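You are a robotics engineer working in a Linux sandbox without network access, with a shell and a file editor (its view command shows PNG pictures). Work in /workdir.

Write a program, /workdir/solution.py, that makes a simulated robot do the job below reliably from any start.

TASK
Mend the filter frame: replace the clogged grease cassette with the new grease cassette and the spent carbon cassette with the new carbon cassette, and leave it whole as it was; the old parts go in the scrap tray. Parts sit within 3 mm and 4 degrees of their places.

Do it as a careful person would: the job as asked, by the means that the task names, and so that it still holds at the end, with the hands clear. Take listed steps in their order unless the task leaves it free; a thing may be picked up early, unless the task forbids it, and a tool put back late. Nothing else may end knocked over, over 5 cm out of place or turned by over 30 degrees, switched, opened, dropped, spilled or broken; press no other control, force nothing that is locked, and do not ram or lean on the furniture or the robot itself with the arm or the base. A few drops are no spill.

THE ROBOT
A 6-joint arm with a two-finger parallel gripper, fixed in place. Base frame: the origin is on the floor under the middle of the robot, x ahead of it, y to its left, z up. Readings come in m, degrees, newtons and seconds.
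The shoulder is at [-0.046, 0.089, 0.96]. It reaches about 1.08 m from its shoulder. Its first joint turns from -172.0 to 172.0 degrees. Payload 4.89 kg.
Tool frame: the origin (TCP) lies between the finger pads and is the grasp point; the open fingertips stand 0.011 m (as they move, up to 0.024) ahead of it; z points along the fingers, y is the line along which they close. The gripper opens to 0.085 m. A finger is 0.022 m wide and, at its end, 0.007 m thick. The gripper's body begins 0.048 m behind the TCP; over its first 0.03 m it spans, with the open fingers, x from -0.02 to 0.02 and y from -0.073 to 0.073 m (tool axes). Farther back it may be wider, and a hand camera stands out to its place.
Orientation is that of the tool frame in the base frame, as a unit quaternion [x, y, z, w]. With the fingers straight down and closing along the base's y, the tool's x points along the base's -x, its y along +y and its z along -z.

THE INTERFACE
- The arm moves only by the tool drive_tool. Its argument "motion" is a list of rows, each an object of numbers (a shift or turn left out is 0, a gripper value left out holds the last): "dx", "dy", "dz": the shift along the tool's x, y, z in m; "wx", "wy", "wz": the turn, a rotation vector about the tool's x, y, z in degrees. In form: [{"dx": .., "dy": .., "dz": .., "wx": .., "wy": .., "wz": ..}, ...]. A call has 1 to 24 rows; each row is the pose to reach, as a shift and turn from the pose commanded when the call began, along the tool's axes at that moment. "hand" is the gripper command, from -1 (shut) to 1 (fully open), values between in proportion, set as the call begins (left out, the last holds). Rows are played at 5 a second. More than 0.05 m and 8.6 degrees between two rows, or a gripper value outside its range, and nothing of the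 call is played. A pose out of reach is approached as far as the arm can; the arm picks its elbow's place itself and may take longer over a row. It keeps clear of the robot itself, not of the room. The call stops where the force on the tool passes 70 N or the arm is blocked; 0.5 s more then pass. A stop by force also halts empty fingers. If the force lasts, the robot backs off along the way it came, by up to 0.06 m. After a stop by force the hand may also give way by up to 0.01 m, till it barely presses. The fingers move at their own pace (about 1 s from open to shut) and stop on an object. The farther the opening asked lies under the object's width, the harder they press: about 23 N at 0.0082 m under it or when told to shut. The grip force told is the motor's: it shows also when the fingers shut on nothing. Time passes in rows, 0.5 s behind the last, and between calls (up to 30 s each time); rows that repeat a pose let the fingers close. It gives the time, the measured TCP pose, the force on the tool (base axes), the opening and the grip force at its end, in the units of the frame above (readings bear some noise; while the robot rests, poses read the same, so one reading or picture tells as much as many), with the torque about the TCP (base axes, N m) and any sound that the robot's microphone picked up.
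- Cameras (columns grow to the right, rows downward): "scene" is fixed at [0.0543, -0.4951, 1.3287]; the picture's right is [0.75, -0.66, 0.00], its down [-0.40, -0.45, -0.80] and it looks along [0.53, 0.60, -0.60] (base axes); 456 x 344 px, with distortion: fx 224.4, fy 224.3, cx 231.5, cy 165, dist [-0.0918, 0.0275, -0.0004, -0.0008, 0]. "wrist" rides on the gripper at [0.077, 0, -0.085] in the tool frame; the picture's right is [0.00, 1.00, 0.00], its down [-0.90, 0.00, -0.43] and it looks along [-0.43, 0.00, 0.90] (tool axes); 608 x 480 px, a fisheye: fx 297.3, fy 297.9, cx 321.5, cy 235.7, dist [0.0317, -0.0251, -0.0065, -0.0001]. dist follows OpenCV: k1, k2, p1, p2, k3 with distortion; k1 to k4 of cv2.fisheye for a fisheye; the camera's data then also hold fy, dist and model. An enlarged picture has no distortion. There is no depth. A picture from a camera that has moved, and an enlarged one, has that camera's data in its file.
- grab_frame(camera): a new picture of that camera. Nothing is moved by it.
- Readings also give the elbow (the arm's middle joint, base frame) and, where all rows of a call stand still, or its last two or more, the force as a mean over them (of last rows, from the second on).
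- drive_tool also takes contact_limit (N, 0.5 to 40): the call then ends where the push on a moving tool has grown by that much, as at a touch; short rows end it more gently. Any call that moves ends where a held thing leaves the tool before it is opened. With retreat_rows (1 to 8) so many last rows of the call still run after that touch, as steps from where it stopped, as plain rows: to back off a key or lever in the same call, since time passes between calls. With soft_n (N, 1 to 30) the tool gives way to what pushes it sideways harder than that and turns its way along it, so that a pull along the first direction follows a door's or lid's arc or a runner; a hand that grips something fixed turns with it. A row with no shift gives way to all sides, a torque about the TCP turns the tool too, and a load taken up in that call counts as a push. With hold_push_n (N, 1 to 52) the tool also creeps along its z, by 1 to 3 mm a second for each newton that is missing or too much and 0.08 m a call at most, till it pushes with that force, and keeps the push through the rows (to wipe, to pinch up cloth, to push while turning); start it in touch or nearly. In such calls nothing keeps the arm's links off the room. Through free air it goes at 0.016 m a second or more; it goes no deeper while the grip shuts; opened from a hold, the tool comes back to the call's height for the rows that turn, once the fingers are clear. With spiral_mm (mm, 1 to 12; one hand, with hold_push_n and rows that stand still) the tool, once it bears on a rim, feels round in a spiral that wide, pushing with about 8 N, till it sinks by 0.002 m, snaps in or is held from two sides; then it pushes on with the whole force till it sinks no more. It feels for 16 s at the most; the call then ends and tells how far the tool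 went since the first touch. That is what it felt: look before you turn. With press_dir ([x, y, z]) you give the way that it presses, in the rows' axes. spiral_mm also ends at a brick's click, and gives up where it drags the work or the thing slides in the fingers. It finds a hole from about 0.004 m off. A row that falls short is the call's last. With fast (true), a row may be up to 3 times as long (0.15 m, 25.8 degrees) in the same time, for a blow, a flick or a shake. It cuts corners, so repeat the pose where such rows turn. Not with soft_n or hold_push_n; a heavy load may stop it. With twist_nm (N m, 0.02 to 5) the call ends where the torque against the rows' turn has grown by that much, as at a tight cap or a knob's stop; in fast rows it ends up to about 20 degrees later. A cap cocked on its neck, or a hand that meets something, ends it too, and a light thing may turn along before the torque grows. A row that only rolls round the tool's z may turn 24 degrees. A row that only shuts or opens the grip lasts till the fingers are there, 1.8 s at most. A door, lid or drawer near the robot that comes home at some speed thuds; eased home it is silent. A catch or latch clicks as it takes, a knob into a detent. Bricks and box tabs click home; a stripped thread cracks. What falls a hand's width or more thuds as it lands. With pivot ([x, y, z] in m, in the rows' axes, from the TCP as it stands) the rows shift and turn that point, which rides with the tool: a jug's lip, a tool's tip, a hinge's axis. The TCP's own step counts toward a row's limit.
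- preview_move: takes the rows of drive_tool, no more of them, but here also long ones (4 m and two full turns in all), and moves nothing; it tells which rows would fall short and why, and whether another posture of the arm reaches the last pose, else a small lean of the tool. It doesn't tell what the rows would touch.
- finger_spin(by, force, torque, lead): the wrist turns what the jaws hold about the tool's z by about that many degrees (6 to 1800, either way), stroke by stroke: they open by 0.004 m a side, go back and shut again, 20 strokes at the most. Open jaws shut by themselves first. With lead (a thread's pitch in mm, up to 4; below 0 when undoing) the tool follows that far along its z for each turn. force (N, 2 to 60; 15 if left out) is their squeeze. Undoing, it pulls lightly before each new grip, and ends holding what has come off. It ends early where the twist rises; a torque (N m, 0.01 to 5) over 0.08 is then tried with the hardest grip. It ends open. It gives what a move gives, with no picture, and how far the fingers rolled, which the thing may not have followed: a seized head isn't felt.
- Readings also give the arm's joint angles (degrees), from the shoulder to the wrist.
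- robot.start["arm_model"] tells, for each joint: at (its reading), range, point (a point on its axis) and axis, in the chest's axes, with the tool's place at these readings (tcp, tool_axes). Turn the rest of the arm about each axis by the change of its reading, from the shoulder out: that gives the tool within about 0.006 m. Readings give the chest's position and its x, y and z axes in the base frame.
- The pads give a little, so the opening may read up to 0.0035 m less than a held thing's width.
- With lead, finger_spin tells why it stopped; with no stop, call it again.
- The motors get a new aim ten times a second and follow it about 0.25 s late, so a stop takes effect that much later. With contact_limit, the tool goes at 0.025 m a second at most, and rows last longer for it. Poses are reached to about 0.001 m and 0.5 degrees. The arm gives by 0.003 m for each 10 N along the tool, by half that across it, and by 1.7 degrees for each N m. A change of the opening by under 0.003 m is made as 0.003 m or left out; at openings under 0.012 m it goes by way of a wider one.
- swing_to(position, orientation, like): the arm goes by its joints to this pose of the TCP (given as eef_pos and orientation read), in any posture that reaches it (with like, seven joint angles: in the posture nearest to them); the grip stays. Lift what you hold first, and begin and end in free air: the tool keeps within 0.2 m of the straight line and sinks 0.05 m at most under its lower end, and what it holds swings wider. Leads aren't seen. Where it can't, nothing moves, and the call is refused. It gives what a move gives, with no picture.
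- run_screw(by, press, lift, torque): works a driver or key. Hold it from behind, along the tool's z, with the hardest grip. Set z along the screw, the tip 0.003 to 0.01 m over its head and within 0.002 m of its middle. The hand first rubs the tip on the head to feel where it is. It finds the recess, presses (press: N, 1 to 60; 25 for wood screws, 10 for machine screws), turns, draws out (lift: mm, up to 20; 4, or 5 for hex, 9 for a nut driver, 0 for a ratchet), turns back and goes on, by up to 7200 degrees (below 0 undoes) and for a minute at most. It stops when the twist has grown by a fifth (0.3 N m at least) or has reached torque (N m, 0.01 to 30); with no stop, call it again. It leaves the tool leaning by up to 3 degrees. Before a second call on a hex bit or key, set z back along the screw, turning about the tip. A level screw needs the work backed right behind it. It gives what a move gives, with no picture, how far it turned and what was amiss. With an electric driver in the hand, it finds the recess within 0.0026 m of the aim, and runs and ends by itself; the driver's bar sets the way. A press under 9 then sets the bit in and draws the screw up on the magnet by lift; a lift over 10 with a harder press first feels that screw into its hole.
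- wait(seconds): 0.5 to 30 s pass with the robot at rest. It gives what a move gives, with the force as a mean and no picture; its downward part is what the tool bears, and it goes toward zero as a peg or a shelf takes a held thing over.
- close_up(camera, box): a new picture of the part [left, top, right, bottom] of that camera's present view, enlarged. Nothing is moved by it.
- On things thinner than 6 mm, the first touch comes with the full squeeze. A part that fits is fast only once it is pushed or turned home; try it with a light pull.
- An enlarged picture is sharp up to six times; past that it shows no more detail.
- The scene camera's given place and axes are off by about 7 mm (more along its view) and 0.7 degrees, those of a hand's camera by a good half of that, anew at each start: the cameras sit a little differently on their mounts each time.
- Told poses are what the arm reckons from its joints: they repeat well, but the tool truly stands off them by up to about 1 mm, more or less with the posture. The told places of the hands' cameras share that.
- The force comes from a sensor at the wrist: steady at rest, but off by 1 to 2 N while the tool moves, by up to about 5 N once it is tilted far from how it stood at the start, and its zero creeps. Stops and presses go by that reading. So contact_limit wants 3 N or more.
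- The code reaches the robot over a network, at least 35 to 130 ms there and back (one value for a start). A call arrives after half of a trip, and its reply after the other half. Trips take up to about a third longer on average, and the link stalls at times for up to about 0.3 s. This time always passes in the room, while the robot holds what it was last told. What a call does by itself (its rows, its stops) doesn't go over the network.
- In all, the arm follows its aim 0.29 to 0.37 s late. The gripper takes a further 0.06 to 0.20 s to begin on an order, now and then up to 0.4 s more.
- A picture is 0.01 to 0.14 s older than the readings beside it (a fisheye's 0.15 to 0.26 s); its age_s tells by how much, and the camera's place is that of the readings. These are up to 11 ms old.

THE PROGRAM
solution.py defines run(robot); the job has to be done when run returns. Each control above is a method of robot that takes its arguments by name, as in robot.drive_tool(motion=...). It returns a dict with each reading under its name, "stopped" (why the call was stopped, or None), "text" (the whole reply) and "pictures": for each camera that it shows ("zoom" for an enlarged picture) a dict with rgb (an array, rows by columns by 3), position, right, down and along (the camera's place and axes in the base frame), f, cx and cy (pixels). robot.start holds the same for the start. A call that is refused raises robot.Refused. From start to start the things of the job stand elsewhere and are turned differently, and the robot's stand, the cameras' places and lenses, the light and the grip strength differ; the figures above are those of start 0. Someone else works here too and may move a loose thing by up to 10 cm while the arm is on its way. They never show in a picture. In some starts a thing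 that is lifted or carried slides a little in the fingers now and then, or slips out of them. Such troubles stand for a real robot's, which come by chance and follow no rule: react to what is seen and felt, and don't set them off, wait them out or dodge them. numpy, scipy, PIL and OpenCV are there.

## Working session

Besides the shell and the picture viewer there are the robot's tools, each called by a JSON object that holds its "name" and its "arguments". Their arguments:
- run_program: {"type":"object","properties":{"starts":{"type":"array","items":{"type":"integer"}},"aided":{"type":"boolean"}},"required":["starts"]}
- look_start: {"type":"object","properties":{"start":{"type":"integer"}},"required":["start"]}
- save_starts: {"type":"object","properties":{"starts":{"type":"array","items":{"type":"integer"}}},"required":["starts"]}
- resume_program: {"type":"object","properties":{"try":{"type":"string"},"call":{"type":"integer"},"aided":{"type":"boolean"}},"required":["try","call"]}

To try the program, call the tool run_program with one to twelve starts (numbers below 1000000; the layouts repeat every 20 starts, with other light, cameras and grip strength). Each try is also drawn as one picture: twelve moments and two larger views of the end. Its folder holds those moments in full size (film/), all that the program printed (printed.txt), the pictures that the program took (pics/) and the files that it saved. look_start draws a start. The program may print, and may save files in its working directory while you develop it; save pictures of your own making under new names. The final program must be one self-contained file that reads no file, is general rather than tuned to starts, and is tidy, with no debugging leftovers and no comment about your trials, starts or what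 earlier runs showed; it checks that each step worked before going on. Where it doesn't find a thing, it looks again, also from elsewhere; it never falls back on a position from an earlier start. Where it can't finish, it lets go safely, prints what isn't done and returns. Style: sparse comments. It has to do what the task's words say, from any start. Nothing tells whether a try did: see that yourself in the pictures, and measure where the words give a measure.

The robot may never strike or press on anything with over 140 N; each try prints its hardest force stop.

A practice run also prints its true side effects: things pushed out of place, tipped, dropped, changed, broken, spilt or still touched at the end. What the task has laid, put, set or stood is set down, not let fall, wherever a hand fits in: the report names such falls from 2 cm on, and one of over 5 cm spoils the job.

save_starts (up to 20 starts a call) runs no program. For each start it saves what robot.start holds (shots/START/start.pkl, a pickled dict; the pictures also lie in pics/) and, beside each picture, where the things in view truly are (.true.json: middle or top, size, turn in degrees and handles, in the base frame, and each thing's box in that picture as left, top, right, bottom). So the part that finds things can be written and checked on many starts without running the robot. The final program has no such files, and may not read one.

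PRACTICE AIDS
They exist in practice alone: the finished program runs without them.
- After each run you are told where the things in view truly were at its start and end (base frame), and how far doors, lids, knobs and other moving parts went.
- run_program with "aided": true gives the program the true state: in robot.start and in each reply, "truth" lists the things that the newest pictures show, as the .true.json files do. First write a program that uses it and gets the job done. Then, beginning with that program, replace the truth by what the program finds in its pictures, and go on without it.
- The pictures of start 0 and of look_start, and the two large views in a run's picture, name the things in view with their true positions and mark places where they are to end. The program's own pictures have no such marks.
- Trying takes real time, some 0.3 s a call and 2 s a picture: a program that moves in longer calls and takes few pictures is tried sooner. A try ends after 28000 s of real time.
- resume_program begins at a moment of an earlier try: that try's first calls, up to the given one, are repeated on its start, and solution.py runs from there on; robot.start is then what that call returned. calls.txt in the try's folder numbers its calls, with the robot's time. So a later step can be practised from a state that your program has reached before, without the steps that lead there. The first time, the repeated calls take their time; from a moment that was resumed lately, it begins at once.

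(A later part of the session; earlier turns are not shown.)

{"name": "run_program", "arguments": {"starts": [56,58,42,43,47,45,48,57], "aided": true}}

```text
start 56: the program ran to its end; ended at 853 s after 438 calls; force stops 0; side effects: none; picture: runs/028_start56/film.png
truly, at the start (base frame, m): filter frame middle [0.611, 0.36, 0.792], turned -96.0 degrees; new grease cassette middle [0.535, 0.077, 0.771], turned -89.0 degrees; new carbon cassette middle [0.718, 0.08, 0.767], turned -89.0 degrees; backing grid middle [0.612, 0.425, 0.779], turned -96.0 degrees; backing grid middle [0.599, 0.296, 0.779], turned -96.0 degrees; wire retainer middle [0.602, 0.426, 0.795], turned -96.0 degrees; wire retainer middle [0.589, 0.297, 0.795], turned -96.0 degrees; clogged grease cassette middle [0.596, 0.362, 0.775], turned -96.0 degrees; spent carbon cassette middle [0.606, 0.361, 0.776], turned -96.0 degrees; scrap top [0.631, 0.688, 0.756], turned -89.0 degrees; impeller middle [0.579, -0.395, 0.758], turned -90.0 degrees; impeller thumb nut middle [0.679, -0.34, 0.754], turned -90.0 degrees
truly, at the end (base frame, m): filter frame middle [0.611, 0.36, 0.792], turned -95.0 degrees; new grease cassette middle [0.595, 0.362, 0.775], turned -96.0 degrees; new carbon cassette middle [0.606, 0.361, 0.776], turned -96.0 degrees; backing grid middle [0.613, 0.426, 0.779], turned -96.0 degrees; backing grid middle [0.599, 0.295, 0.779], turned -95.0 degrees; wire retainer middle [0.601, 0.427, 0.795], turned -96.0 degrees; wire retainer middle [0.589, 0.297, 0.795], turned -96.0 degrees; clogged grease cassette middle [0.693, 0.681, 0.775], turned -89.0 degrees; spent carbon cassette middle [0.529, 0.679, 0.771], turned -89.0 degrees; scrap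 top [0.631, 0.688, 0.756], turned -89.0 degrees; scrap tray middle [0.631, 0.688, 0.772], turned -89.0 degrees; brown work board middle [0.636, 0.383, 0.746], turned -89.0 degrees
the left retainer slipped out of the fingers
the left retainer slipped out of the fingers
the clogged grease cassette slipped out of the fingers
the clogged grease cassette slipped out of the fingers
the new grease cassette slipped out of the fingers
the new grease cassette slipped out of the fingers
The filter frame is mended.

start 58: the program ran to its end; ended at 1096 s after 626 calls; force stops 0; side effects: none; picture: runs/028_start58/film.png
truly, at the start (base frame, m): filter frame middle [0.687, 0.281, 0.792], turned -97.0 degrees; new grease cassette middle [0.618, -0.025, 0.771], turned -89.0 degrees; new carbon cassette middle [0.825, -0.066, 0.767], turned 116.0 degrees; backing grid middle [0.689, 0.346, 0.779], turned -97.0 degrees; backing grid middle [0.673, 0.217, 0.779], turned -97.0 degrees; wire retainer middle [0.68, 0.347, 0.795], turned -97.0 degrees; wire retainer middle [0.663, 0.218, 0.795], turned -97.0 degrees; clogged grease cassette middle [0.671, 0.283, 0.775], turned -97.0 degrees; spent carbon cassette middle [0.681, 0.282, 0.776], turned -97.0 degrees; scrap top [0.709, 0.587, 0.756], turned -89.0 degrees; brown work board middle [0.716, 0.282, 0.746], turned -89.0 degrees
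truly, at the end (base frame, m): filter frame middle [0.687, 0.281, 0.792], turned -97.0 degrees; new grease cassette middle [0.672, 0.283, 0.775], turned -97.0 degrees; new carbon cassette middle [0.682, 0.282, 0.776], turned 83.0 degrees; backing grid middle [0.69, 0.346, 0.779], turned -97.0 degrees; backing grid middle [0.674, 0.217, 0.779], turned -97.0 degrees; wire retainer middle [0.679, 0.347, 0.795], turned -97.0 degrees; wire retainer middle [0.663, 0.218, 0.795], turned -97.0 degrees; clogged grease cassette middle [0.771, 0.581, 0.775], turned -89.0 degrees; spent carbon cassette middle [0.608, 0.577, 0.771], turned -89.0 degrees; scrap top [0.709, 0.587, 0.756], turned -89.0 degrees; scrap tray middle [0.709, 0.587, 0.772], turned -89.0 degrees; brown work board middle [0.716, 0.282, 0.746], turned -89.0 degrees
the right retainer slipped out of the fingers
the right retainer slipped out of the fingers
the right grid slipped out of the fingers
the spent carbon cassette slipped out of the fingers
the spent carbon cassette slipped out of the fingers
the new grease cassette slipped out of the fingers
the new grease cassette slipped out of the fingers
the new carbon cassette slipped out of the fingers
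the left grid slipped out of the fingers
the left grid slipped out of the fingers
the left retainer slipped out of the fingers
the left retainer slipped out of the fingers
the right retainer slipped out of the fingers
the right retainer slipped out of the fingers
The filter frame is mended.

start 42: the program ran to its end; ended at 1071 s after 633 calls; force stops 0; side effects: none; picture: runs/028_start42/film.png
truly, at the start (base frame, m): filter frame middle [0.597, 0.259, 0.792], turned -95.0 degrees; new grease cassette middle [0.455, -0.033, 0.771], turned -91.0 degrees; new carbon cassette middle [0.693, -0.032, 0.767], turned -79.0 degrees; backing grid middle [0.597, 0.324, 0.779], turned -95.0 degrees; backing grid middle [0.586, 0.195, 0.779], turned -95.0 degrees; wire retainer middle [0.587, 0.325, 0.795], turned -95.0 degrees; wire retainer middle [0.576, 0.196, 0.795], turned -95.0 degrees; clogged grease cassette middle [0.581, 0.26, 0.775], turned -95.0 degrees; spent carbon cassette middle [0.591, 0.259, 0.776], turned -95.0 degrees; scrap top [0.575, 0.574, 0.756], turned -91.0 degrees
truly, at the end (base frame, m): filter frame middle [0.597, 0.259, 0.792], turned -95.0 degrees; new grease cassette middle [0.581, 0.261, 0.775], turned -95.0 degrees; new carbon cassette middle [0.592, 0.259, 0.776], turned -95.0 degrees; backing grid middle [0.598, 0.324, 0.779], turned -95.0 degrees; backing grid middle [0.586, 0.194, 0.779], turned -95.0 degrees; wire retainer middle [0.587, 0.325, 0.795], turned -95.0 degrees; wire retainer middle [0.576, 0.196, 0.795], turned -95.0 degrees; clogged grease cassette middle [0.635, 0.564, 0.775], turned -92.0 degrees; spent carbon cassette middle [0.471, 0.569, 0.771], turned -92.0 degrees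; scrap top [0.575, 0.574, 0.756], turned -91.0 degrees; scrap tray middle [0.575, 0.574, 0.772], turned -91.0 degrees; brown work board middle [0.567, 0.27, 0.746], turned -91.0 degrees
the left retainer slipped out of the fingers
the right grid slipped out of the fingers
the left grid slipped out of the fingers
the left grid slipped out of the fingers
the spent carbon cassette slipped out of the fingers
the new grease cassette slipped out of the fingers
the new grease cassette slipped out of the fingers
the new carbon cassette slipped out of the fingers
the new carbon cassette slipped out of the fingers
the right grid slipped out of the fingers
the right grid slipped out of the fingers
the left retainer slipped out of the fingers
the left retainer slipped out of the fingers
the right retainer slipped out of the fingers
The filter frame is mended.

start 43: the program ran to its end; ended at 1222 s after 689 calls; force stops 0; side effects: none; picture: runs/028_start43/film.png
truly, at the start (base frame, m): filter frame middle [0.758, 0.214, 0.792], turned -87.0 degrees; new grease cassette middle [0.628, -0.064, 0.771], turned -90.0 degrees; new carbon cassette middle [0.869, -0.065, 0.767], turned 88.0 degrees; backing grid middle [0.75, 0.278, 0.779], turned -87.0 degrees; backing grid middle [0.755, 0.149, 0.779], turned -87.0 degrees; wire retainer middle [0.74, 0.278, 0.795], turned -87.0 degrees; wire retainer middle [0.746, 0.148, 0.795], turned -87.0 degrees; clogged grease cassette middle [0.743, 0.213, 0.775], turned -87.0 degrees; spent carbon cassette middle [0.753, 0.213, 0.776], turned -87.0 degrees; scrap top [0.729, 0.547, 0.756], turned -90.0 degrees; impeller middle [0.679, -0.545, 0.758], turned -90.0 degrees
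truly, at the end (base frame, m): filter frame middle [0.758, 0.214, 0.792], turned -87.0 degrees; new grease cassette middle [0.742, 0.214, 0.775], turned -87.0 degrees; new carbon cassette middle [0.753, 0.213, 0.776], turned 93.0 degrees; backing grid middle [0.75, 0.279, 0.779], turned -87.0 degrees; backing grid middle [0.755, 0.148, 0.779], turned -87.0 degrees; wire retainer middle [0.739, 0.278, 0.795], turned -87.0 degrees; wire retainer middle [0.745, 0.148, 0.795], turned -88.0 degrees; clogged grease cassette middle [0.79, 0.539, 0.775], turned -90.0 degrees; spent carbon cassette middle [0.626, 0.538, 0.771], turned -90.0 degrees; scrap top [0.729, 0.547, 0.756], turned -90.0 degrees; scrap tray middle [0.729, 0.547, 0.772], turned -90.0 degrees; brown work board middle [0.731, 0.242, 0.746], turned -90.0 degrees
the right retainer slipped out of the fingers
the right retainer slipped out of the fingers
the right retainer slipped out of the fingers
the right grid slipped out of the fingers
the right grid slipped out of the fingers
the left grid slipped out of the fingers
the left grid slipped out of the fingers
the clogged grease cassette slipped out of the fingers
the clogged grease cassette slipped out of the fingers
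the new grease cassette slipped out of the fingers
the new grease cassette slipped out of the fingers
the new carbon cassette slipped out of the fingers
the left grid slipped out of the fingers
the left grid slipped out of the fingers
the left grid slipped out of the fingers
the right grid slipped out of the fingers
the right retainer slipped out of the fingers
The filter frame is mended.

start 47: the program ran to its end; ended at 907 s after 490 calls; force stops 0; side effects: none; picture: runs/028_start47/film.png
truly, at the start (base frame, m): filter frame middle [0.665, 0.199, 0.792], turned -93.0 degrees; new grease cassette middle [0.593, -0.132, 0.771], turned 95.0 degrees; new carbon cassette middle [0.83, -0.126, 0.767], turned 6.0 degrees; backing grid middle [0.662, 0.264, 0.779], turned -93.0 degrees; backing grid middle [0.655, 0.134, 0.779], turned -93.0 degrees; wire retainer middle [0.652, 0.264, 0.795], turned -93.0 degrees; wire retainer middle [0.645, 0.135, 0.795], turned -93.0 degrees; clogged grease cassette middle [0.649, 0.2, 0.775], turned -93.0 degrees; spent carbon cassette middle [0.659, 0.199, 0.776], turned -93.0 degrees; scrap top [0.722, 0.518, 0.756], turned -90.0 degrees
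truly, at the end (base frame, m): filter frame middle [0.665, 0.199, 0.792], turned -93.0 degrees; new grease cassette middle [0.649, 0.2, 0.775], turned -93.0 degrees; new carbon cassette middle [0.66, 0.198, 0.776], turned 87.0 degrees; backing grid middle [0.663, 0.263, 0.779], turned -93.0 degrees; backing grid middle [0.656, 0.134, 0.779], turned -93.0 degrees; wire retainer middle [0.652, 0.264, 0.795], turned -93.0 degrees; wire retainer middle [0.645, 0.135, 0.795], turned -93.0 degrees; clogged grease cassette middle [0.783, 0.509, 0.775], turned -90.0 degrees; spent carbon cassette middle [0.62, 0.509, 0.771], turned -90.0 degrees; scrap top [0.722, 0.518, 0.756], turned -90.0 degrees; scrap tray middle [0.722, 0.518, 0.772], turned -90.0 degrees; brown work board middle [0.721, 0.213, 0.746], turned -90.0 degrees
the right retainer slipped out of the fingers
the left grid slipped out of the fingers
the left grid slipped out of the fingers
the new grease cassette slipped out of the fingers
the new grease cassette slipped out of the fingers
the left retainer slipped out of the fingers
the right retainer slipped out of the fingers
the right retainer slipped out of the fingers
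The filter frame is mended.

start 45: the program ran to its end; ended at 865 s after 471 calls; force stops 0; side effects: none; picture: runs/028_start45/film.png
truly, at the start (base frame, m): filter frame middle [0.706, 0.343, 0.792], turned -90.0 degrees; new grease cassette middle [0.517, 0.072, 0.771], turned -90.0 degrees; new carbon cassette middle [0.7, 0.073, 0.767], turned -90.0 degrees; backing grid middle [0.7, 0.408, 0.779], turned -90.0 degrees; backing grid middle [0.7, 0.278, 0.779], turned -90.0 degrees; wire retainer middle [0.69, 0.408, 0.795], turned -90.0 degrees; wire retainer middle [0.69, 0.278, 0.795], turned -90.0 degrees; clogged grease cassette middle [0.69, 0.343, 0.775], turned -90.0 degrees; spent carbon cassette middle [0.7, 0.343, 0.776], turned -90.0 degrees; scrap top [0.619, 0.683, 0.756], turned -90.0 degrees; brown work board middle [0.621, 0.378, 0.746], turned -90.0 degrees
truly, at the end (base frame, m): filter frame middle [0.705, 0.343, 0.792], turned -90.0 degrees; new grease cassette middle [0.69, 0.343, 0.775], turned -90.0 degrees; new carbon cassette middle [0.7, 0.343, 0.776], turned -90.0 degrees; backing grid middle [0.7, 0.408, 0.779], turned -90.0 degrees; backing grid middle [0.7, 0.278, 0.779], turned -90.0 degrees; wire retainer middle [0.69, 0.408, 0.795], turned -90.0 degrees; wire retainer middle [0.689, 0.278, 0.795], turned -90.0 degrees; clogged grease cassette middle [0.683, 0.674, 0.775], turned -90.0 degrees; spent carbon cassette middle [0.516, 0.675, 0.771], turned -90.0 degrees; scrap top [0.619, 0.683, 0.756], turned -90.0 degrees; scrap tray middle [0.619, 0.683, 0.772], turned -90.0 degrees; brown work board middle [0.621, 0.378, 0.746], turned -90.0 degrees
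the right retainer slipped out of the fingers
the right retainer slipped out of the fingers
the new carbon cassette wasn't caught by its handle
the left grid slipped out of the fingers
the right grid slipped out of the fingers
the left retainer slipped out of the fingers
the right retainer slipped out of the fingers
The filter frame is mended.

start 48: the program ran to its end; ended at 1202 s after 728 calls; force stops 0; side effects: none; picture: runs/028_start48/film.png
truly, at the start (base frame, m): filter frame middle [0.803, 0.367, 0.792], turned -81.0 degrees; new grease cassette middle [0.589, 0.079, 0.771], turned 90.0 degrees; new carbon cassette middle [0.857, 0.058, 0.767], turned -78.0 degrees; backing grid middle [0.788, 0.43, 0.779], turned -81.0 degrees; backing grid middle [0.807, 0.302, 0.779], turned -81.0 degrees; wire retainer middle [0.778, 0.429, 0.795], turned -81.0 degrees; wire retainer middle [0.797, 0.3, 0.795], turned -81.0 degrees; clogged grease cassette middle [0.788, 0.364, 0.775], turned -81.0 degrees; spent carbon cassette middle [0.798, 0.366, 0.776], turned -81.0 degrees; scrap top [0.728, 0.695, 0.756], turned -90.0 degrees; brown work board middle [0.729, 0.39, 0.746], turned -90.0 degrees
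truly, at the end (base frame, m): filter frame middle [0.804, 0.367, 0.792], turned -81.0 degrees; new grease cassette middle [0.788, 0.365, 0.775], turned -81.0 degrees; new carbon cassette middle [0.798, 0.365, 0.776], turned -81.0 degrees; backing grid middle [0.789, 0.431, 0.779], turned -81.0 degrees; backing grid middle [0.809, 0.302, 0.779], turned -81.0 degrees; wire retainer middle [0.778, 0.429, 0.795], turned -82.0 degrees; wire retainer middle [0.798, 0.3, 0.795], turned -81.0 degrees; clogged grease cassette middle [0.79, 0.687, 0.775], turned -90.0 degrees; spent carbon cassette middle [0.625, 0.686, 0.771], turned -89.0 degrees; scrap top [0.728, 0.695, 0.756], turned -90.0 degrees; scrap tray middle [0.728, 0.695, 0.772], turned -90.0 degrees; brown work board middle [0.729, 0.39, 0.746], turned -90.0 degrees
the left retainer slipped out of the fingers
the left grid slipped out of the fingers
the clogged grease cassette slipped out of the fingers
the new grease cassette slipped out of the fingers
the new carbon cassette slipped out of the fingers
the left grid slipped out of the fingers
the left grid slipped out of the fingers
the left grid won't go into its seat
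the left grid won't go into its seat
the right grid slipped out of the fingers
the right grid slipped out of the fingers
the left retainer wasn't caught by its handle
the left retainer slipped out of the fingers
the left retainer slipped out of the fingers
The filter frame is mended.

start 57: the program ran to its end; ended at 979 s after 584 calls; force stops 0; side effects: none; picture: runs/028_start57/film.png
truly, at the start (base frame, m): filter frame middle [0.624, 0.247, 0.792], turned -90.0 degrees; new grease cassette middle [0.587, -0.066, 0.771], turned -90.0 degrees; new carbon cassette middle [0.823, -0.121, 0.767], turned 9.0 degrees; backing grid middle [0.618, 0.312, 0.779], turned -90.0 degrees; backing grid middle [0.618, 0.182, 0.779], turned -90.0 degrees; wire retainer middle [0.608, 0.312, 0.795], turned -90.0 degrees; wire retainer middle [0.608, 0.182, 0.795], turned -90.0 degrees; clogged grease cassette middle [0.608, 0.247, 0.775], turned -90.0 degrees; spent carbon cassette middle [0.618, 0.247, 0.776], turned -90.0 degrees; scrap top [0.692, 0.544, 0.756], turned -90.0 degrees
truly, at the end (base frame, m): filter frame middle [0.622, 0.249, 0.792], turned -90.0 degrees; new grease cassette middle [0.606, 0.248, 0.775], turned -90.0 degrees; new carbon cassette middle [0.618, 0.248, 0.776], turned 90.0 degrees; backing grid middle [0.618, 0.313, 0.779], turned -90.0 degrees; backing grid middle [0.618, 0.183, 0.779], turned -90.0 degrees; wire retainer middle [0.606, 0.314, 0.795], turned -90.0 degrees; wire retainer middle [0.607, 0.184, 0.795], turned -90.0 degrees; clogged grease cassette middle [0.752, 0.535, 0.775], turned -90.0 degrees; spent carbon cassette middle [0.589, 0.535, 0.771], turned -90.0 degrees; scrap top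 [0.692, 0.544, 0.756], turned -90.0 degrees; scrap tray middle [0.692, 0.544, 0.772], turned -90.0 degrees; brown work board middle [0.692, 0.239, 0.746], turned -90.0 degrees
the left retainer won't come free
the right grid slipped out of the fingers
the right grid was touched before the fingers were round its handle
the left grid slipped out of the fingers
the clogged grease cassette slipped out of the fingers
the new grease cassette slipped out of the fingers
the new carbon cassette slipped out of the fingers
the new carbon cassette slipped out of the fingers
the left grid slipped out of the fingers
the left grid slipped out of the fingers
the right grid slipped out of the fingers
the right grid slipped out of the fingers
The filter frame is mended.
```

```bash
cd /workdir; ls; ls dev; cat dev/build.sh; wc -l dev/*.py
```

```text
dev
lay.py
pics
runs
shots
solution.py
start0
arm.py
arm_v1.py
arm_v3.py
base.py
build.sh
cal17.pkl
cam.py
dots.pkl
drop.py
e1.py
e2.py
e3.py
e4.py
gaps.py
job.py
job_v1.py
job_v2.py
job_v3.py
job_v4.py
learn.py
learned.pkl
mos.py
prog.py
rep.py
resume.py
run.sh
s1.py
s2.py
s3.py
s4.py
s5.py
s6.py
shapes_p.py
spy.py
summ.py
t1.py
t2.py
t3.py
t4.py
t5.py
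t6.py
t7.py
t8.py
t9.py
tools.py
vision.py
vision_old.py
vision_v3.py
vision_v4.py
#!/bin/bash
cd /workdir/dev
cat vision.py arm.py job.py > prog.py
if [ "$1" = final ]; then cp prog.py ../solution.py; else cat prog.py spy.py $@ > ../solution.py; fi
python3 -c "import ast;ast.parse(open('/workdir/solution.py').read())"
   101 dev/arm.py
    85 dev/arm_v1.py
    94 dev/arm_v3.py
    82 dev/base.py
    34 dev/cam.py
    22 dev/drop.py
    20 dev/e1.py
    27 dev/e2.py
    35 dev/e3.py
    79 dev/e4.py
    13 dev/gaps.py
   532 dev/job.py
   428 dev/job_v1.py
   495 dev/job_v2.py
   502 dev/job_v3.py
   532 dev/job_v4.py
    66 dev/learn.py
    13 dev/mos.py
  1103 dev/prog.py
    26 dev/rep.py
     5 dev/resume.py
    25 dev/s1.py
    12 dev/s2.py
    12 dev/s3.py
    23 dev/s4.py
    24 dev/s5.py
    23 dev/s6.py
    67 dev/shapes_p.py
   117 dev/spy.py
    23 dev/summ.py
    10 dev/t1.py
    33 dev/t2.py
     5 dev/t3.py
    29 dev/t4.py
    10 dev/t5.py
    13 dev/t6.py
    21 dev/t7.py
    17 dev/t8.py
    26 dev/t9.py
    31 dev/tools.py
   470 dev/vision.py
   225 dev/vision_old.py
   468 dev/vision_v3.py
   470 dev/vision_v4.py
  6448 total
```

```bash
cd /workdir; cat dev/vision.py
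```

```text
"""Mends the filter frame: strips it, scraps the two old cassettes and rebuilds it with the new ones."""
from contextlib import suppress
from itertools import product

import cv2
import numpy as np
from scipy.optimize import least_squares
from scipy.spatial.transform import Rotation

MM = 0.001
EX, EY, EZ = np.eye(3)


# ---------------------------------------------------------------- poses (4 x 4, metres and degrees)

def pose(p=(0, 0, 0), yaw=0.0, pitch=0.0, roll=0.0):
    T = np.eye(4)
    T[:3, :3] = Rotation.from_euler('ZYX', [yaw, pitch, roll], degrees=True).as_matrix()
    T[:3, 3] = p
    return T


def inv(T):
    return np.linalg.inv(T)


def apply(T, P):
    return np.asarray(P) @ T[:3, :3].T + T[:3, 3]


def yaw_of(T):
    return np.degrees(np.arctan2(-T[0, 1], T[1, 1]))


def tilt_of(T):
    return np.degrees(np.arccos(min(1.0, abs(T[2, 2]))))


def wrap(angle, period=360.0):
    return (angle + period / 2) % period - period / 2


def twist(x):
    T = np.eye(4)
    T[:3, :3] = Rotation.from_rotvec(x[3:]).as_matrix()
    T[:3, 3] = x[:3]
    return T


def untwist(T):
    return np.r_[T[:3, 3], Rotation.from_matrix(T[:3, :3]).as_rotvec()]


def spread(*mm_and_degrees):
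    s = np.array(mm_and_degrees, float)
    return np.r_[s[:3] * MM, np.radians(s[3:])]


# ---------------------------------------------------------------- edge models of the parts

# Colour axes, and for each tone the axes along which a part may differ from what lies beside it.
AXES = np.array([[.33, .34, .33], [-.33, -.34, -.33], [-.7, 0, .7], [.7, 0, -.7], [.8, -.8, 0], [-1.5, 1.5, 0]], np.float32)
BRIGHT, DARK, BLUE, YELLOW, RED, GREEN, PALE, BLACK, ANY = range(9)
TONES = np.vstack([np.eye(6), [1, 0, 1, 0, 0, 0], [0, 1, 1, 0, 1, 0], [1, 1, 1, 1, 0, 0]]).astype(np.float32)
NONE, PAINT = -1, 1e6


class Shape:
    """Edge samples and solid boxes, given in mm: x to the frame's flap, y across, z up from the underside.

    A sample lies between a face and the side that looks outward. Its tone holds where it is a silhouette,
    its crease tone where the side shows too. Key samples serve the wide search; fine ones fade with distance."""

    def __init__(self):
        self.rows, self.solids = [], []

    def edge(self, p, q, face, out, tone, crease=NONE, depth=0.0, radius=0.0, step=4.0, weight=1.0, key=False, fine=False):
        p, q = np.array(p, float), np.array(q, float)
        n = max(1, int(np.linalg.norm(q - p) / step + 0.4))
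        for s in (np.arange(n) + 0.5) / n:
            self.rows.append(((p + s * (q - p)) * MM, face, out, tone, crease, depth * MM, radius * MM, weight, key, fine))

    def line(self, p, q, out, tone, face=EZ, **kw):
        self.edge(p, q, face, out, tone, tone, PAINT, **kw)

    @staticmethod
    def sides(lo, hi, z, trim=1.0):
        for k in (0, 1):
            for corner, sign in ((lo, -1), (hi, 1)):
                p, q = np.array([lo[0] + trim, lo[1] + trim, z]), np.array([hi[0] - trim, hi[1] - trim, z])
                p[k] = q[k] = corner[k]
                yield p, q, np.eye(3)[k] * sign

    def solid(self, lo, hi, T=np.eye(4)):
        self.solids.append((inv(T), np.array(lo) * MM, np.array(hi) * MM))

    def slab(self, lo, hi, tone, crease=NONE, trim=1.0, **kw):
        self.solid(lo, hi)
        for p, q, out in self.sides(lo, hi, hi[2], trim):
            self.edge(p, q, EZ, out, tone, crease, hi[2] - lo[2], key=True, **kw)
        for p, q, out in self.sides(lo, hi, lo[2] + 1, trim):
            self.edge(p, q, out, -EZ, PALE if tone == BRIGHT else tone, weight=0.5, **kw)

    def tab(self, lo, hi, tone, weight, standing=True, radius=2.0):
        self.solid(lo, hi)
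        lo, hi = np.array(lo, float) + radius, np.array(hi, float) - radius
        faces = [(k, s) for k in range(3) for s in (-1, 1) if not (standing and (k, s) == (2, -1))]
        for i, a in faces:
            for j, b in faces:
                if i != j:
                    p, q = lo.copy(), hi.copy()
                    p[i] = q[i] = (hi if a > 0 else lo)[i]
                    p[j] = q[j] = (hi if b > 0 else lo)[j]
                    self.edge(p, q, np.eye(3)[i] * a, np.eye(3)[j] * b, tone, radius=radius, step=2.5, weight=weight,
                              key=(i, a) == (2, 1) and tone != ANY)

    def done(self, half_x, half_y, colour, lo, hi, z):
        """Closes the model with its footprint and a patch of its top that shows its colour."""
        (self.points, self.face, self.out, self.tone, self.crease, self.depth, self.radius, self.weight, self.key,
         self.fine) = (np.array(column) for column in zip(*self.rows))
        self.corners = np.array([[1, 1, 0], [1, -1, 0], [-1, -1, 0], [-1, 1, 0]]) * [half_x, half_y, 0] * MM
        self.colour = colour
        self.patch = np.array([(x, y, z) for x in np.linspace(lo[0], hi[0], 7) for y in np.linspace(lo[1], hi[1], 7)]) * MM
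        return self


def frame_shape():
    s = Shape()
    for sign in (-1, 1):
        s.solid((sign * 87 - 6, -133, 0), (sign * 87 + 6, 133, 21))
        s.solid((-93, sign * 127 - 6, 0), (93, sign * 127 + 6, 21))
        for y in (-103, -27, 27, 103):
            s.solid((sign * 87 - 5, y - 5.5, 21), (sign * 87 + 5, y + 5.5, 28))
    for p, q, out in s.sides((-93, -133), (93, 133), 21.1):
        if out[0] <= 0:
            s.edge(p, q, EZ, out, BRIGHT, BRIGHT, 21, key=True)
    for p, q, out in s.sides((-81, -121), (81, 121), 21.1):
        s.line(p, q, -out, BRIGHT, key=True)
    for i in range(4):
        for j in range(23):
            x, y = (i - 1.5) * 38.03 + 0.1, (j - 11) * 9.81 + 0.1
            for p, q, out in s.sides((x - 14.76, y - 2.5), (x + 14.76, y + 2.5), 3.9):
                s.line(p, q, out, DARK, step=24, weight=0.6)
    flap = pose((0.1021, 0, 0.0225), pitch=-70.1)
    s.solid((-3, -133, -2.5), (61.6, 133, 0), flap)
    for lo, hi, sign in (((0, -133.3), (61.6, 133.3), 1), ((12.2, -39.2), (38.9, 39.2), -1)):
        for p, q, out in s.sides(lo, hi, 0):
            if sign < 0 or out[0] >= 0:
                s.line(apply(flap, p * MM) / MM, apply(flap, q * MM) / MM, sign * flap[:3, :3] @ out, PALE,
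                       face=flap[:3, 2], weight=0.3)
    return s.done(93, 133, 'white', (-88, 126), (88, 128), 21.1)


def grease_shape(colour, tone, dots, detail):
    s = Shape()
    s.slab((-63, -120, 0), (80, 120, 4.6), tone)
    s.slab((-80, -120, 0), (-60, 120, 15.7), tone, BRIGHT)
    s.rows = [r for r in s.rows if not (abs(r[0][0] + 63 * MM) < 1e-6 and abs(r[0][1]) < 119.5 * MM)]
    s.tab((-75.9, -13, 14), (-64, 13, 38), ANY, 0.3)
    for k in range(14):
        for start in range(-85 + 30 * (k % 2), 80, 60):
            a = np.array([start, 114 - 17.32 * k, 5.0])
            b = a + 20 * EX
            for p, step in ((a, (4, 0, 0)), (b, (2, -3.464, 0)), (a, (-2, -3.464, 0))):
                across = np.cross(step, EZ) / 4
                for dot in p + np.outer((1, 2, 3, 4), step):
                    if -53 < dot[0] < 74 and abs(dot[1]) < 112:
                        for sign in (-1, 1):
                            rim = dot + sign * 1.1 * across
                            s.line(rim, rim, sign * across, dots, weight=detail, fine=True)
    return s.done(80, 120, colour, (-72, -108), (70, 108), 5)


def carbon_shape(colour, tone, detail):
    s = Shape()
    s.slab((-69, -120, 0), (69, 120, 7.3), tone)
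    s.solid((-69, -9, 0), (69, 9, 11))
    for p, q, out in s.sides((-69, -8.9), (69, 8.9), 11):
        s.edge(p, q, EZ, out, ANY, weight=detail)
    s.tab((-25, -4.8, 9), (25, 4.8, 31), ANY, detail)
    return s.done(69, 120, colour, (-58, -108), (58, 108), 7.4)


def grid_shape():
    s = Shape()
    s.slab((-69, -55, 0), (69, 55, 3), ANY)
    s.rows = [r for r in s.rows if r[2][2] >= 0]
    s.tab((-19.9, -4.9, 2), (19.9, 4.9, 21), BLUE, 1.5)
    xs, ys = np.arange(-4, 5) * 17.25, np.arange(-3.5, 4) * 15.68
    for i in range(8):
        for j in range(7):
            lo = max(xs[i] + 1.2, -64.8), max(ys[j] + 1.2, -50.8)
            hi = min(xs[i + 1] - 1.2, 64.8), min(ys[j + 1] - 1.2, 50.8)
            for p, q, out in s.sides(lo, hi, 3, trim=2):
                s.edge(p, q, EZ, -out, ANY, step=6, weight=0.7)
    return s.done(69, 55, 'blue', (-16, -1.5), (16, 1.5), 21.1)


def retainer_shape():
    s = Shape()
    for y in (-38, 38):
        s.solid((-92, y - 1, 1), (92, y + 1, 3))
        for sign in (-1, 1):
            s.line((-90, y, 2), (90, y, 2), sign * EY, ANY, radius=1.2, weight=0.6, key=True)
            s.line((sign * 91.5, y, 2), (sign * 91.5, y, 2), sign * EX, ANY)
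    s.tab((-5.9, -23.8, 29.7), (5.9, 23.8, 41.8), RED, 2.0, standing=False)
    return s.done(92, 40, 'red', (-2, -19), (2, 19), 41.9)


def tray_shape():
    s = Shape()
    s.slab((-190, -145, 0), (190, 145, 40), GREEN, trim=20, step=8)
    s.solids = []
    for sign in (-1, 1):
        s.solid((sign * 188 - 2, -145, 0), (sign * 188 + 2, 145, 40))
        s.solid((-190, sign * 143 - 2, 0), (190, sign * 143 + 2, 40))
    return s.done(190, 145, 'green', (-170, -125), (170, 125), 4)


def hand_shape(width):
    s = Shape()
    w = width / MM / 2
    back = 13 * (w / 42.5) ** 3
    for sign in (-1, 1):
        for x, y0, y1, z in ((13, w - 1.5, w + 9, 25.5 - back), (15, w - 1.5, w + 13, 6 - back),
                             (19, w - 1.5, w + 32, -22 - back / 2), (20, 0.6 * w, 54 + w / 2, -40), (20, 0, 75, -53)):
            y0, y1 = sorted((sign * y0, sign * y1))
            s.solid((-x, y0, -100), (x, y1, z))
    return s


# ---------------------------------------------------------------- pictures and pose fitting

class View:
    """A wrist picture; mount is the shared correction to the told place of the camera."""

    def __init__(self, pic, tool, width, mount):
        self.pic, self.tool, self.mount = pic, tool, mount
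        self.hand = (hand_shape(width), tool)
        self.told = np.eye(4)
        self.told[:3] = np.array([pic['right'], pic['down'], pic['along'], pic['position']]).T
        self.told[:3, :3] = Rotation.from_matrix(self.told[:3, :3]).as_matrix()
        self.image = cv2.GaussianBlur(np.asarray(pic['rgb'], np.float32), (0, 0), 0.6)

    @property
    def camera(self):
        return self.told @ self.mount

    def project(self, P):
        pic, q = self.pic, apply(inv(self.camera), P)
        r = np.hypot(q[..., 0], q[..., 1]) + 1e-12
        t = np.arctan2(r, q[..., 2])
        k, t2 = pic['dist'], np.minimum(t, 1.2) ** 2
        d = t * (1 + t2 * (k[0] + t2 * (k[1] + t2 * (k[2] + t2 * k[3]))))
        uv = q[..., :2] * (d / r)[..., None] * [pic['f'], pic['fy']] + [pic['cx'], pic['cy']]
        h, w = self.image.shape[:2]
        return uv, (t < 1.05) & (uv[..., 0] > 3) & (uv[..., 0] < w - 4) & (uv[..., 1] > 3) & (uv[..., 1] < h - 4)

    def sample(self, uv):
        uv = uv.astype(np.float32)
        return cv2.remap(self.image, uv[..., 0], uv[..., 1], cv2.INTER_CUBIC, borderMode=cv2.BORDER_REPLICATE)

    def hidden(self, P, bodies):
        hit = np.zeros(P.shape[:-1], bool)
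        for shape, T in bodies:
            to_body = inv(T)
            for local, lo, hi in shape.solids:
                M = local @ to_body
                eye = apply(M, self.camera[:3, 3])
                ray = apply(M, P) - eye + 1e-12
                a, b = (lo - eye) / ray, (hi - eye) / ray
                near, far = np.minimum(a, b).max(-1), np.maximum(a, b).min(-1)
                hit |= (near < far) & (near < 1) & (far > 0)
        return hit

    def plan(self, xs, ys, z, bodies=(), base=np.eye(4)):
        """The plane at height z over the base seen from straight above, and where it shows."""
        P = apply(base, np.stack(np.broadcast_arrays(xs[:, None], ys[None], z), -1))
        uv, inside = self.project(P)
        hidden = self.hidden(P[::2, ::2], [self.hand, *bodies]).repeat(2, 0).repeat(2, 1)[:len(xs), :len(ys)]
        return self.sample(uv), inside & ~hidden


class Contour:
    """The visible edge samples of a posed shape in one view, with the edge strength across each."""

    def __init__(self, view, shape, T, others, reach):
        P, A, B = apply(T, shape.points), shape.face @ T[:3, :3].T, shape.out @ T[:3, :3].T
        v = view.camera[:3, 3] - P
        dist = np.linalg.norm(v, axis=1)
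        v /= dist[:, None]
        a, b = (A * v).sum(1), (B * v).sum(1)
        side_shows = (b > 0) & (shape.depth < PAINT * MM)
        wide = (shape.crease != NONE) & (shape.depth * b * view.pic['f'] / dist > 3.5)
        m = (a[:, None] * B - b[:, None] * A) / (np.hypot(a, b)[:, None] + 1e-9)
        P = P + m * shape.radius[:, None]
        uv, inside = view.project(P)
        i = np.flatnonzero(inside & (a > 0.02) & (~side_shows | wide))
        P, m, v, uv = P[i], m[i], v[i], uv[i]
        seen = ~view.hidden(P + 0.3 * MM * m + 1.5 * MM * v, [(shape, T)])
        seen &= ~view.hidden(P + 2.5 * MM * v + 1.2 * MM * np.array([m, -m]), [view.hand, *others]).any(0)
        i, P, m, uv = i[seen], P[seen], m[seen], uv[seen]
        D = np.stack([view.project(P + 1e-5 * e)[0] - uv for e in (EX, EY, EZ)], -1) / 1e-5
        along = np.einsum('nij,nj->ni', D, np.cross(A[i], B[i]))
        along /= np.linalg.norm(along, axis=1, keepdims=True) + 1e-9
        n = along[:, ::-1] * [1, -1]
        n *= np.sign(np.einsum('ni,nij,nj->n', n, D, m))[:, None]
        self.points, self.uv = P, uv
        self.weight = shape.weight[i] * np.minimum(0.2 / dist[i], 1) ** (2 * shape.fine[i])
        self.crosswise = np.abs(shape.out[i, 1] + shape.face[i, 1]) > 0.7
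        self.gain = np.einsum('ni,nij->nj', n, D)
        steps = np.arange(-reach - 0.5, reach + 0.6, 0.5)
        self.steps = steps[1:-1]
        s = self.strength = np.zeros((len(i), len(self.steps)), np.float32)
        if len(i):
            line = uv[:, None] + steps[:, None] * n[:, None]
            profile = sum(view.sample(line + k * along[:, None]) for k in (-0.8, 0, 0.8)) / 3
            tone = TONES[np.where(side_shows[i], shape.crease[i], shape.tone[i])]
            s[:] = (((profile[:, :-2] - profile[:, 2:]) @ AXES.T) * tone[:, None]).max(-1).clip(0)
        top = np.zeros(s.shape, bool)
        top[:, 1:-1] = (s[:, 1:-1] >= s[:, :-2]) & (s[:, 1:-1] > s[:, 2:]) & (s[:, 1:-1] > 2)
        self.peaks = top * s / (s + 7)

    def jacobian(self, anchor):
        """Pixels that each sample moves across its edge for a twist of the body about the anchor."""
        R = anchor[:3, :3]
        return np.hstack([self.gain @ R, np.cross(self.points - anchor[:3, 3], self.gain) @ R])

    def match(self, width):
        s = self.strength
        k = (self.peaks * s ** 0.5 * np.exp(-0.5 * (self.steps / width) ** 2)).argmax(1).clip(1, len(self.steps) - 2)
        rows = np.arange(len(k))
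        left, mid, right = (s[rows, k + d] for d in (-1, 0, 1))
        offset = self.steps[k] + ((left - right) / np.minimum(left - 2 * mid + right, -1e-6) / 4).clip(-0.25, 0.25)
        return offset, self.peaks[rows, k] / (1 + (offset / (0.7 * width)) ** 4)


def scatter(contours, anchor, sigma, rng):
    """The twist within about 2.5 sigma that puts most samples on edges, by a narrowing random search."""
    J = np.vstack([c.jacobian(anchor) for c in contours])
    peaks, weight = np.vstack([c.peaks for c in contours]), np.concatenate([c.weight for c in contours])
    keep = np.argsort(rng.exponential(size=len(weight)) / weight)[:350]
    J, peaks = J[keep].astype(np.float32), peaks[keep] * weight[keep, None] ** 0.5
    rows, last = np.arange(len(keep)), peaks.shape[1] - 1
    scale = np.maximum(np.sqrt((J ** 2).mean(0)), 1e-6)
    x = rng.uniform(-2.5, 2.5, (6000, 6)) * sigma
    x[:1500] *= rng.uniform(0, 1, (1500, 1))
    for width in (5.0, 3.0, 2.0, 1.5):
        soft = peaks.copy()
        for d in range(1, int(2 * width)):
            fade = 1 - d / (2 * width)
            soft[:, d:] = np.maximum(soft[:, d:], fade * peaks[:, :-d])
            soft[:, :-d] = np.maximum(soft[:, :-d], fade * peaks[:, d:])
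        soft[:, [0, -1]] = 0
        k = (2 * x.astype(np.float32) @ J.T + last / 2 + 0.5).clip(0, last).astype(int)
        score = soft[rows, k].mean(1) * np.exp(-0.004 * ((x / sigma) ** 2).sum(1))
        best = x[np.argsort(-score)[:60]]
        x = np.vstack([best, best.repeat(50, 0) + rng.normal(size=(3000, 6)) * np.minimum(0.25 * width / scale, 0.5 * sigma)])
    return best[0]


def fit(views, shape, T, others, sigma, anchor=None):
    """Refines a pose that is uncertain by sigma about the anchor. Returns it with its quality, 0 to 1."""
    held, anchor = anchor is not None, T if anchor is None else anchor
    local, x = inv(anchor) @ T, np.zeros(6)
    rng = np.random.default_rng(0)

    def contours(reach):
        return [Contour(view, shape, anchor @ twist(x) @ local, others, reach) for view in views]

    for part in (1.0, 0.3):
        found = contours(40 if part == 1 else 14)
        if sum(len(c.points) for c in found) < 20:
            return T, 0.0
        x = untwist(twist(x) @ twist(scatter(found, anchor @ twist(x), sigma * part, rng)))
    for width in (2.5, 1.8, 1.4, 1.2):
        H, g = np.diag(4 / sigma ** 2), -4 * x / sigma ** 2
        found = contours(5)
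        for c in found:
            (r, w), J = c.match(width), c.jacobian(anchor @ twist(x))
            H, g = H + J.T @ (J * (w * c.weight)[:, None]), g + J.T @ (w * c.weight * r)
        x = untwist(twist(x) @ twist(np.linalg.solve(H, g)))
    found = contours(3)
    w, weight, crosswise = (np.concatenate(a) for a in zip(*[(c.match(1.6)[1], c.weight, c.crosswise) for c in found]))
    quality = min((w * weight)[k].sum() / (weight[k].sum() + 2) for k in ([slice(None)] if held else [crosswise, ~crosswise]))
    return anchor @ twist(x) @ local, quality


def sweep(view, shape, base, radius, others, count):
    """Poses on the base's plane, within a radius of it, at which the shape's key edges show, best first."""
    cell, pad = 2.5 * MM, int(np.abs(shape.corners).sum(1).max() / (2.5 * MM)) + 2
    n = int(radius / cell)
    xs = np.arange(-n - pad, n + pad + 1) * cell
    key = np.flatnonzero(shape.key)
    key = key[np.argsort(np.random.default_rng(0).exponential(size=len(key)) / shape.weight[key])[:100]]
    P = shape.points[key] + shape.out[key] * shape.radius[key, None]
    levels = np.round(P[:, 2] / (8 * MM)).astype(int)
    facing = np.degrees(np.arctan2(shape.out[key, 1], shape.out[key, 0]))
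    maps = {}
    for level in set(levels):
        image, shows = view.plan(xs, xs, P[levels == level, 2].mean(), others, base)
        shows = cv2.erode(shows.astype(np.uint8), np.ones((3, 3))) > 0
        gx, gy = (cv2.Sobel(image, cv2.CV_32F, *d, scale=0.25) @ AXES.T for d in ((0, 1), (1, 0)))
        for tone in set(shape.tone[key][levels == level]):
            ux, uy = gx[..., TONES[tone] > 0], gy[..., TONES[tone] > 0]
            for k in range(16):
                c, s = np.cos(k * np.pi / 8), np.sin(k * np.pi / 8)
                r = (-(ux * c + uy * s) - 1.2 * np.abs(uy * c - ux * s)).max(-1).clip(0)
                r = cv2.GaussianBlur(cv2.dilate(r / (r + 12), np.ones((3, 3))), (3, 3), 0.7)
                maps[level, tone, k] = np.where(shows, r, 0.2).astype(np.float32)
    best, best_yaw = np.zeros((2, 2 * n + 1, 2 * n + 1), np.float32)
    for yaw in np.arange(-180, 180, 3.0):
        total = np.zeros_like(best)
        at = np.round(apply(pose(yaw=yaw), P)[:, :2] / cell).astype(int) + pad
        for (i, j), level, tone, angle in zip(at, levels, shape.tone[key], facing + yaw):
            total += maps[level, tone, int(round(angle / 22.5)) % 16][i:i + 2 * n + 1, j:j + 2 * n + 1]
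        best_yaw[total > best] = yaw
        best = np.maximum(best, total)
    found = []
    for _ in range(count):
        i, j = np.unravel_index(best.argmax(), best.shape)
        found.append(base @ pose((xs[i + pad], xs[j + pad], 0), best_yaw[i, j]))
        best[max(0, i - 6):i + 7, max(0, j - 6):j + 7] = 0
    return found


def colour_share(view, shape, T, others):
    """How much of the shape's patch shows its colour; a hidden patch tells nothing against it."""
    P = apply(T, shape.patch)
    uv, inside = view.project(P)
    seen = inside & ~view.hidden(P + MM * EZ, [view.hand, (shape, T), *others])
    if seen.sum() < 8:
        return 1.0
    r, g, b = view.sample(uv[seen][None])[0].T.clip(1)
    light = g / np.percentile(view.image[..., 1], 92)
    plain = (b > 0.73 * g) & (r > 0.84 * g) & (b < 1.35 * r)
    return {'red': r > 1.55 * g, 'blue': b > 1.3 * r, 'green': r < 0.88 * g, 'yellow': b < 0.78 * g,
            'white': plain & (light > 0.55), 'grey': plain, 'black': plain & (light < 0.65)}[shape.colour].mean()


def calibrate(views, sightings):
    """Corrects the camera's mount so that the sightings of one level body agree, and returns its pose."""
    relative = [inv(view.camera) @ T for view, T in zip(views, sightings)]

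    def unpack(x):
        return twist(x[:6]), pose(sightings[0][:3, 3] + x[6:9], yaw_of(sightings[0]) + x[9])

    def misfit(x):
        mount, body = unpack(x)
        errors = [untwist(inv(body) @ view.told @ mount @ C) / spread(0.3, 0.3, 0.4, 0.2, 0.2, 0.1)
                  for view, C in zip(views, relative)]
        return np.r_[np.ravel(errors), x[:6] / spread(4, 4, 6, 0.6, 0.6, 0.6)]

    views[0].mount[:], body = unpack(least_squares(misfit, np.zeros(10), loss='soft_l1', x_scale='jac').x)
    return body


def bare_table(views, xs, ys, z):
    """Where two views agree on the grain of a surface at height z and show no edge on it."""
    def blur(image, sigma):
        return cv2.GaussianBlur(image, (0, 0), sigma)

    bare, grain = True, []
    for view in views:
        image, shows = view.plan(xs, ys, z)
        image = blur(np.log(image.clip(0) + 10), 1)
        bare &= shows & (np.hypot(*np.gradient(image, axis=(0, 1))).max(-1) < 0.09)
        grain.append((image - blur(image, 3)).mean(-1).clip(-0.03, 0.03))
    a, b = grain
    return bare & (blur(a * b, 4) > 0.3 * blur(a * a + b * b, 4) + 5e-6)
```

```bash
cd /workdir; cat dev/arm.py
```

```text
# ---------------------------------------------------------------- the arm

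SHUT, AJAR, OPEN = -1.0, -0.2, 1.0
PLAY = spread(0.55, 0.55, 0.55, 0.26, 0.26, 0.26)


class Unfinished(Exception):
    """The job can't go on."""


class Setback(Exception):
    """A step failed, and the part has to be fetched anew."""


def downward(p, yaw=0.0, lean=0.0):
    return pose(p, yaw, 180 + lean)


def raised(T, dz):
    return pose(dz * EZ) @ T


def backed(T, distance):
    return T @ pose(-distance * EZ)


def line(A, B, step, pivot=np.zeros(3)):
    """Tool poses from A to B that take the pivot straight there and never wind the wrist past its back."""
    a, b = yaw_of(A), yaw_of(B)
    p, q = apply(A, pivot), apply(B, pivot)
    first, last = pose(yaw=-a) @ A, pose(yaw=-b) @ B
    tip = np.r_[0, 0, 0, untwist(last @ inv(first))[3:]]
    turn = np.hypot(b - a, np.degrees(np.linalg.norm(tip)))
    n = int(max((np.linalg.norm(q - p) + np.radians(turn) * max(0.05, np.linalg.norm(pivot))) / step, turn / 7.5)) + 1
    poses = []
    for s in np.arange(1, n + 1) / n:
        T = pose(yaw=a + s * (b - a)) @ twist(s * tip) @ first
        T[:3, 3] = p + s * (q - p) - T[:3, :3] @ pivot
        poses.append(T)
    return poses


class Arm:
    """Keeps the measured pose of the tool and the aim from which the next rows count."""

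    def __init__(self, robot):
        self.robot, self.mount, self.gripping, self.heard = robot, np.eye(4), False, ''
        self.note(robot.start)
        self.aim = self.pose

    def note(self, reply):
        self.pose = pose(reply['eef_pos'])
        self.pose[:3, :3] = Rotation.from_quat(reply['orientation']).as_matrix()
        self.width, self.force, self.stopped = reply['width'], np.array(reply['force']), reply['stopped']
        self.heard += str(reply.get('heard', ''))

    def rows(self, poses):
        steps = [untwist(inv(self.aim) @ T) / spread(1e3, 1e3, 1e3, 1, 1, 1) for T in poses]
        for last, step in zip(steps, steps[1:]):
            if abs(step[5] - last[5]) > 180:  # past half a turn, keep on the same way round
                step[3:] *= 1 - 360 / np.linalg.norm(step[3:])
        return [dict(zip(('dx', 'dy', 'dz', 'wx', 'wy', 'wz'), step.tolist())) for step in steps]

    def reaches(self, goal):
        poses = line(self.aim, goal, 1.0)[::-4][::-1]
        return 'fall short' not in self.robot.preview_move(motion=self.rows(poses))['text']

    def play(self, poses, **options):
        """Plays the poses as rows. Returns False if a touch stopped them."""
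        for chunk in np.array_split(poses, (len(poses) + 23) // 24):
            self.note(self.robot.drive_tool(motion=self.rows(chunk), **options))
            self.aim = self.pose if self.stopped or np.linalg.norm(self.pose[:3, 3] - chunk[-1, :3, 3]) > 0.02 else chunk[-1]
            if self.gripping and (self.width < 0.005 or 'left the tool' in str(self.stopped)):
                raise Setback('slipped out of the fingers')
            if self.stopped:
                return False
        if np.linalg.norm(self.force) < 5:
            miss = untwist(inv(self.aim) @ self.pose)
            self.aim = self.aim @ twist(miss - miss.clip(-PLAY, PLAY))
        return True

    def move(self, *goals, step=0.04, pivot=np.zeros(3), **options):
        """Goes from goal to goal, pausing at each."""
        poses = []
        for A, B in zip((self.aim, *goals), goals):
            if not poses or not np.allclose(A, B):
                poses += line(A, B, step, pivot) + [B] * 2
        return self.play(poses, **options)

    def grip(self, hand):
        self.gripping = False
        self.note(self.robot.drive_tool(motion=self.rows([self.aim]), hand=hand))
        self.gripping = hand == SHUT

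    def snapped(self):
        return self.heard.rfind('snap') > self.heard.rfind('pop')

    def look(self):
        return View(self.robot.grab_frame(camera='wrist')['pictures']['wrist'], self.pose, self.width, self.mount)
```

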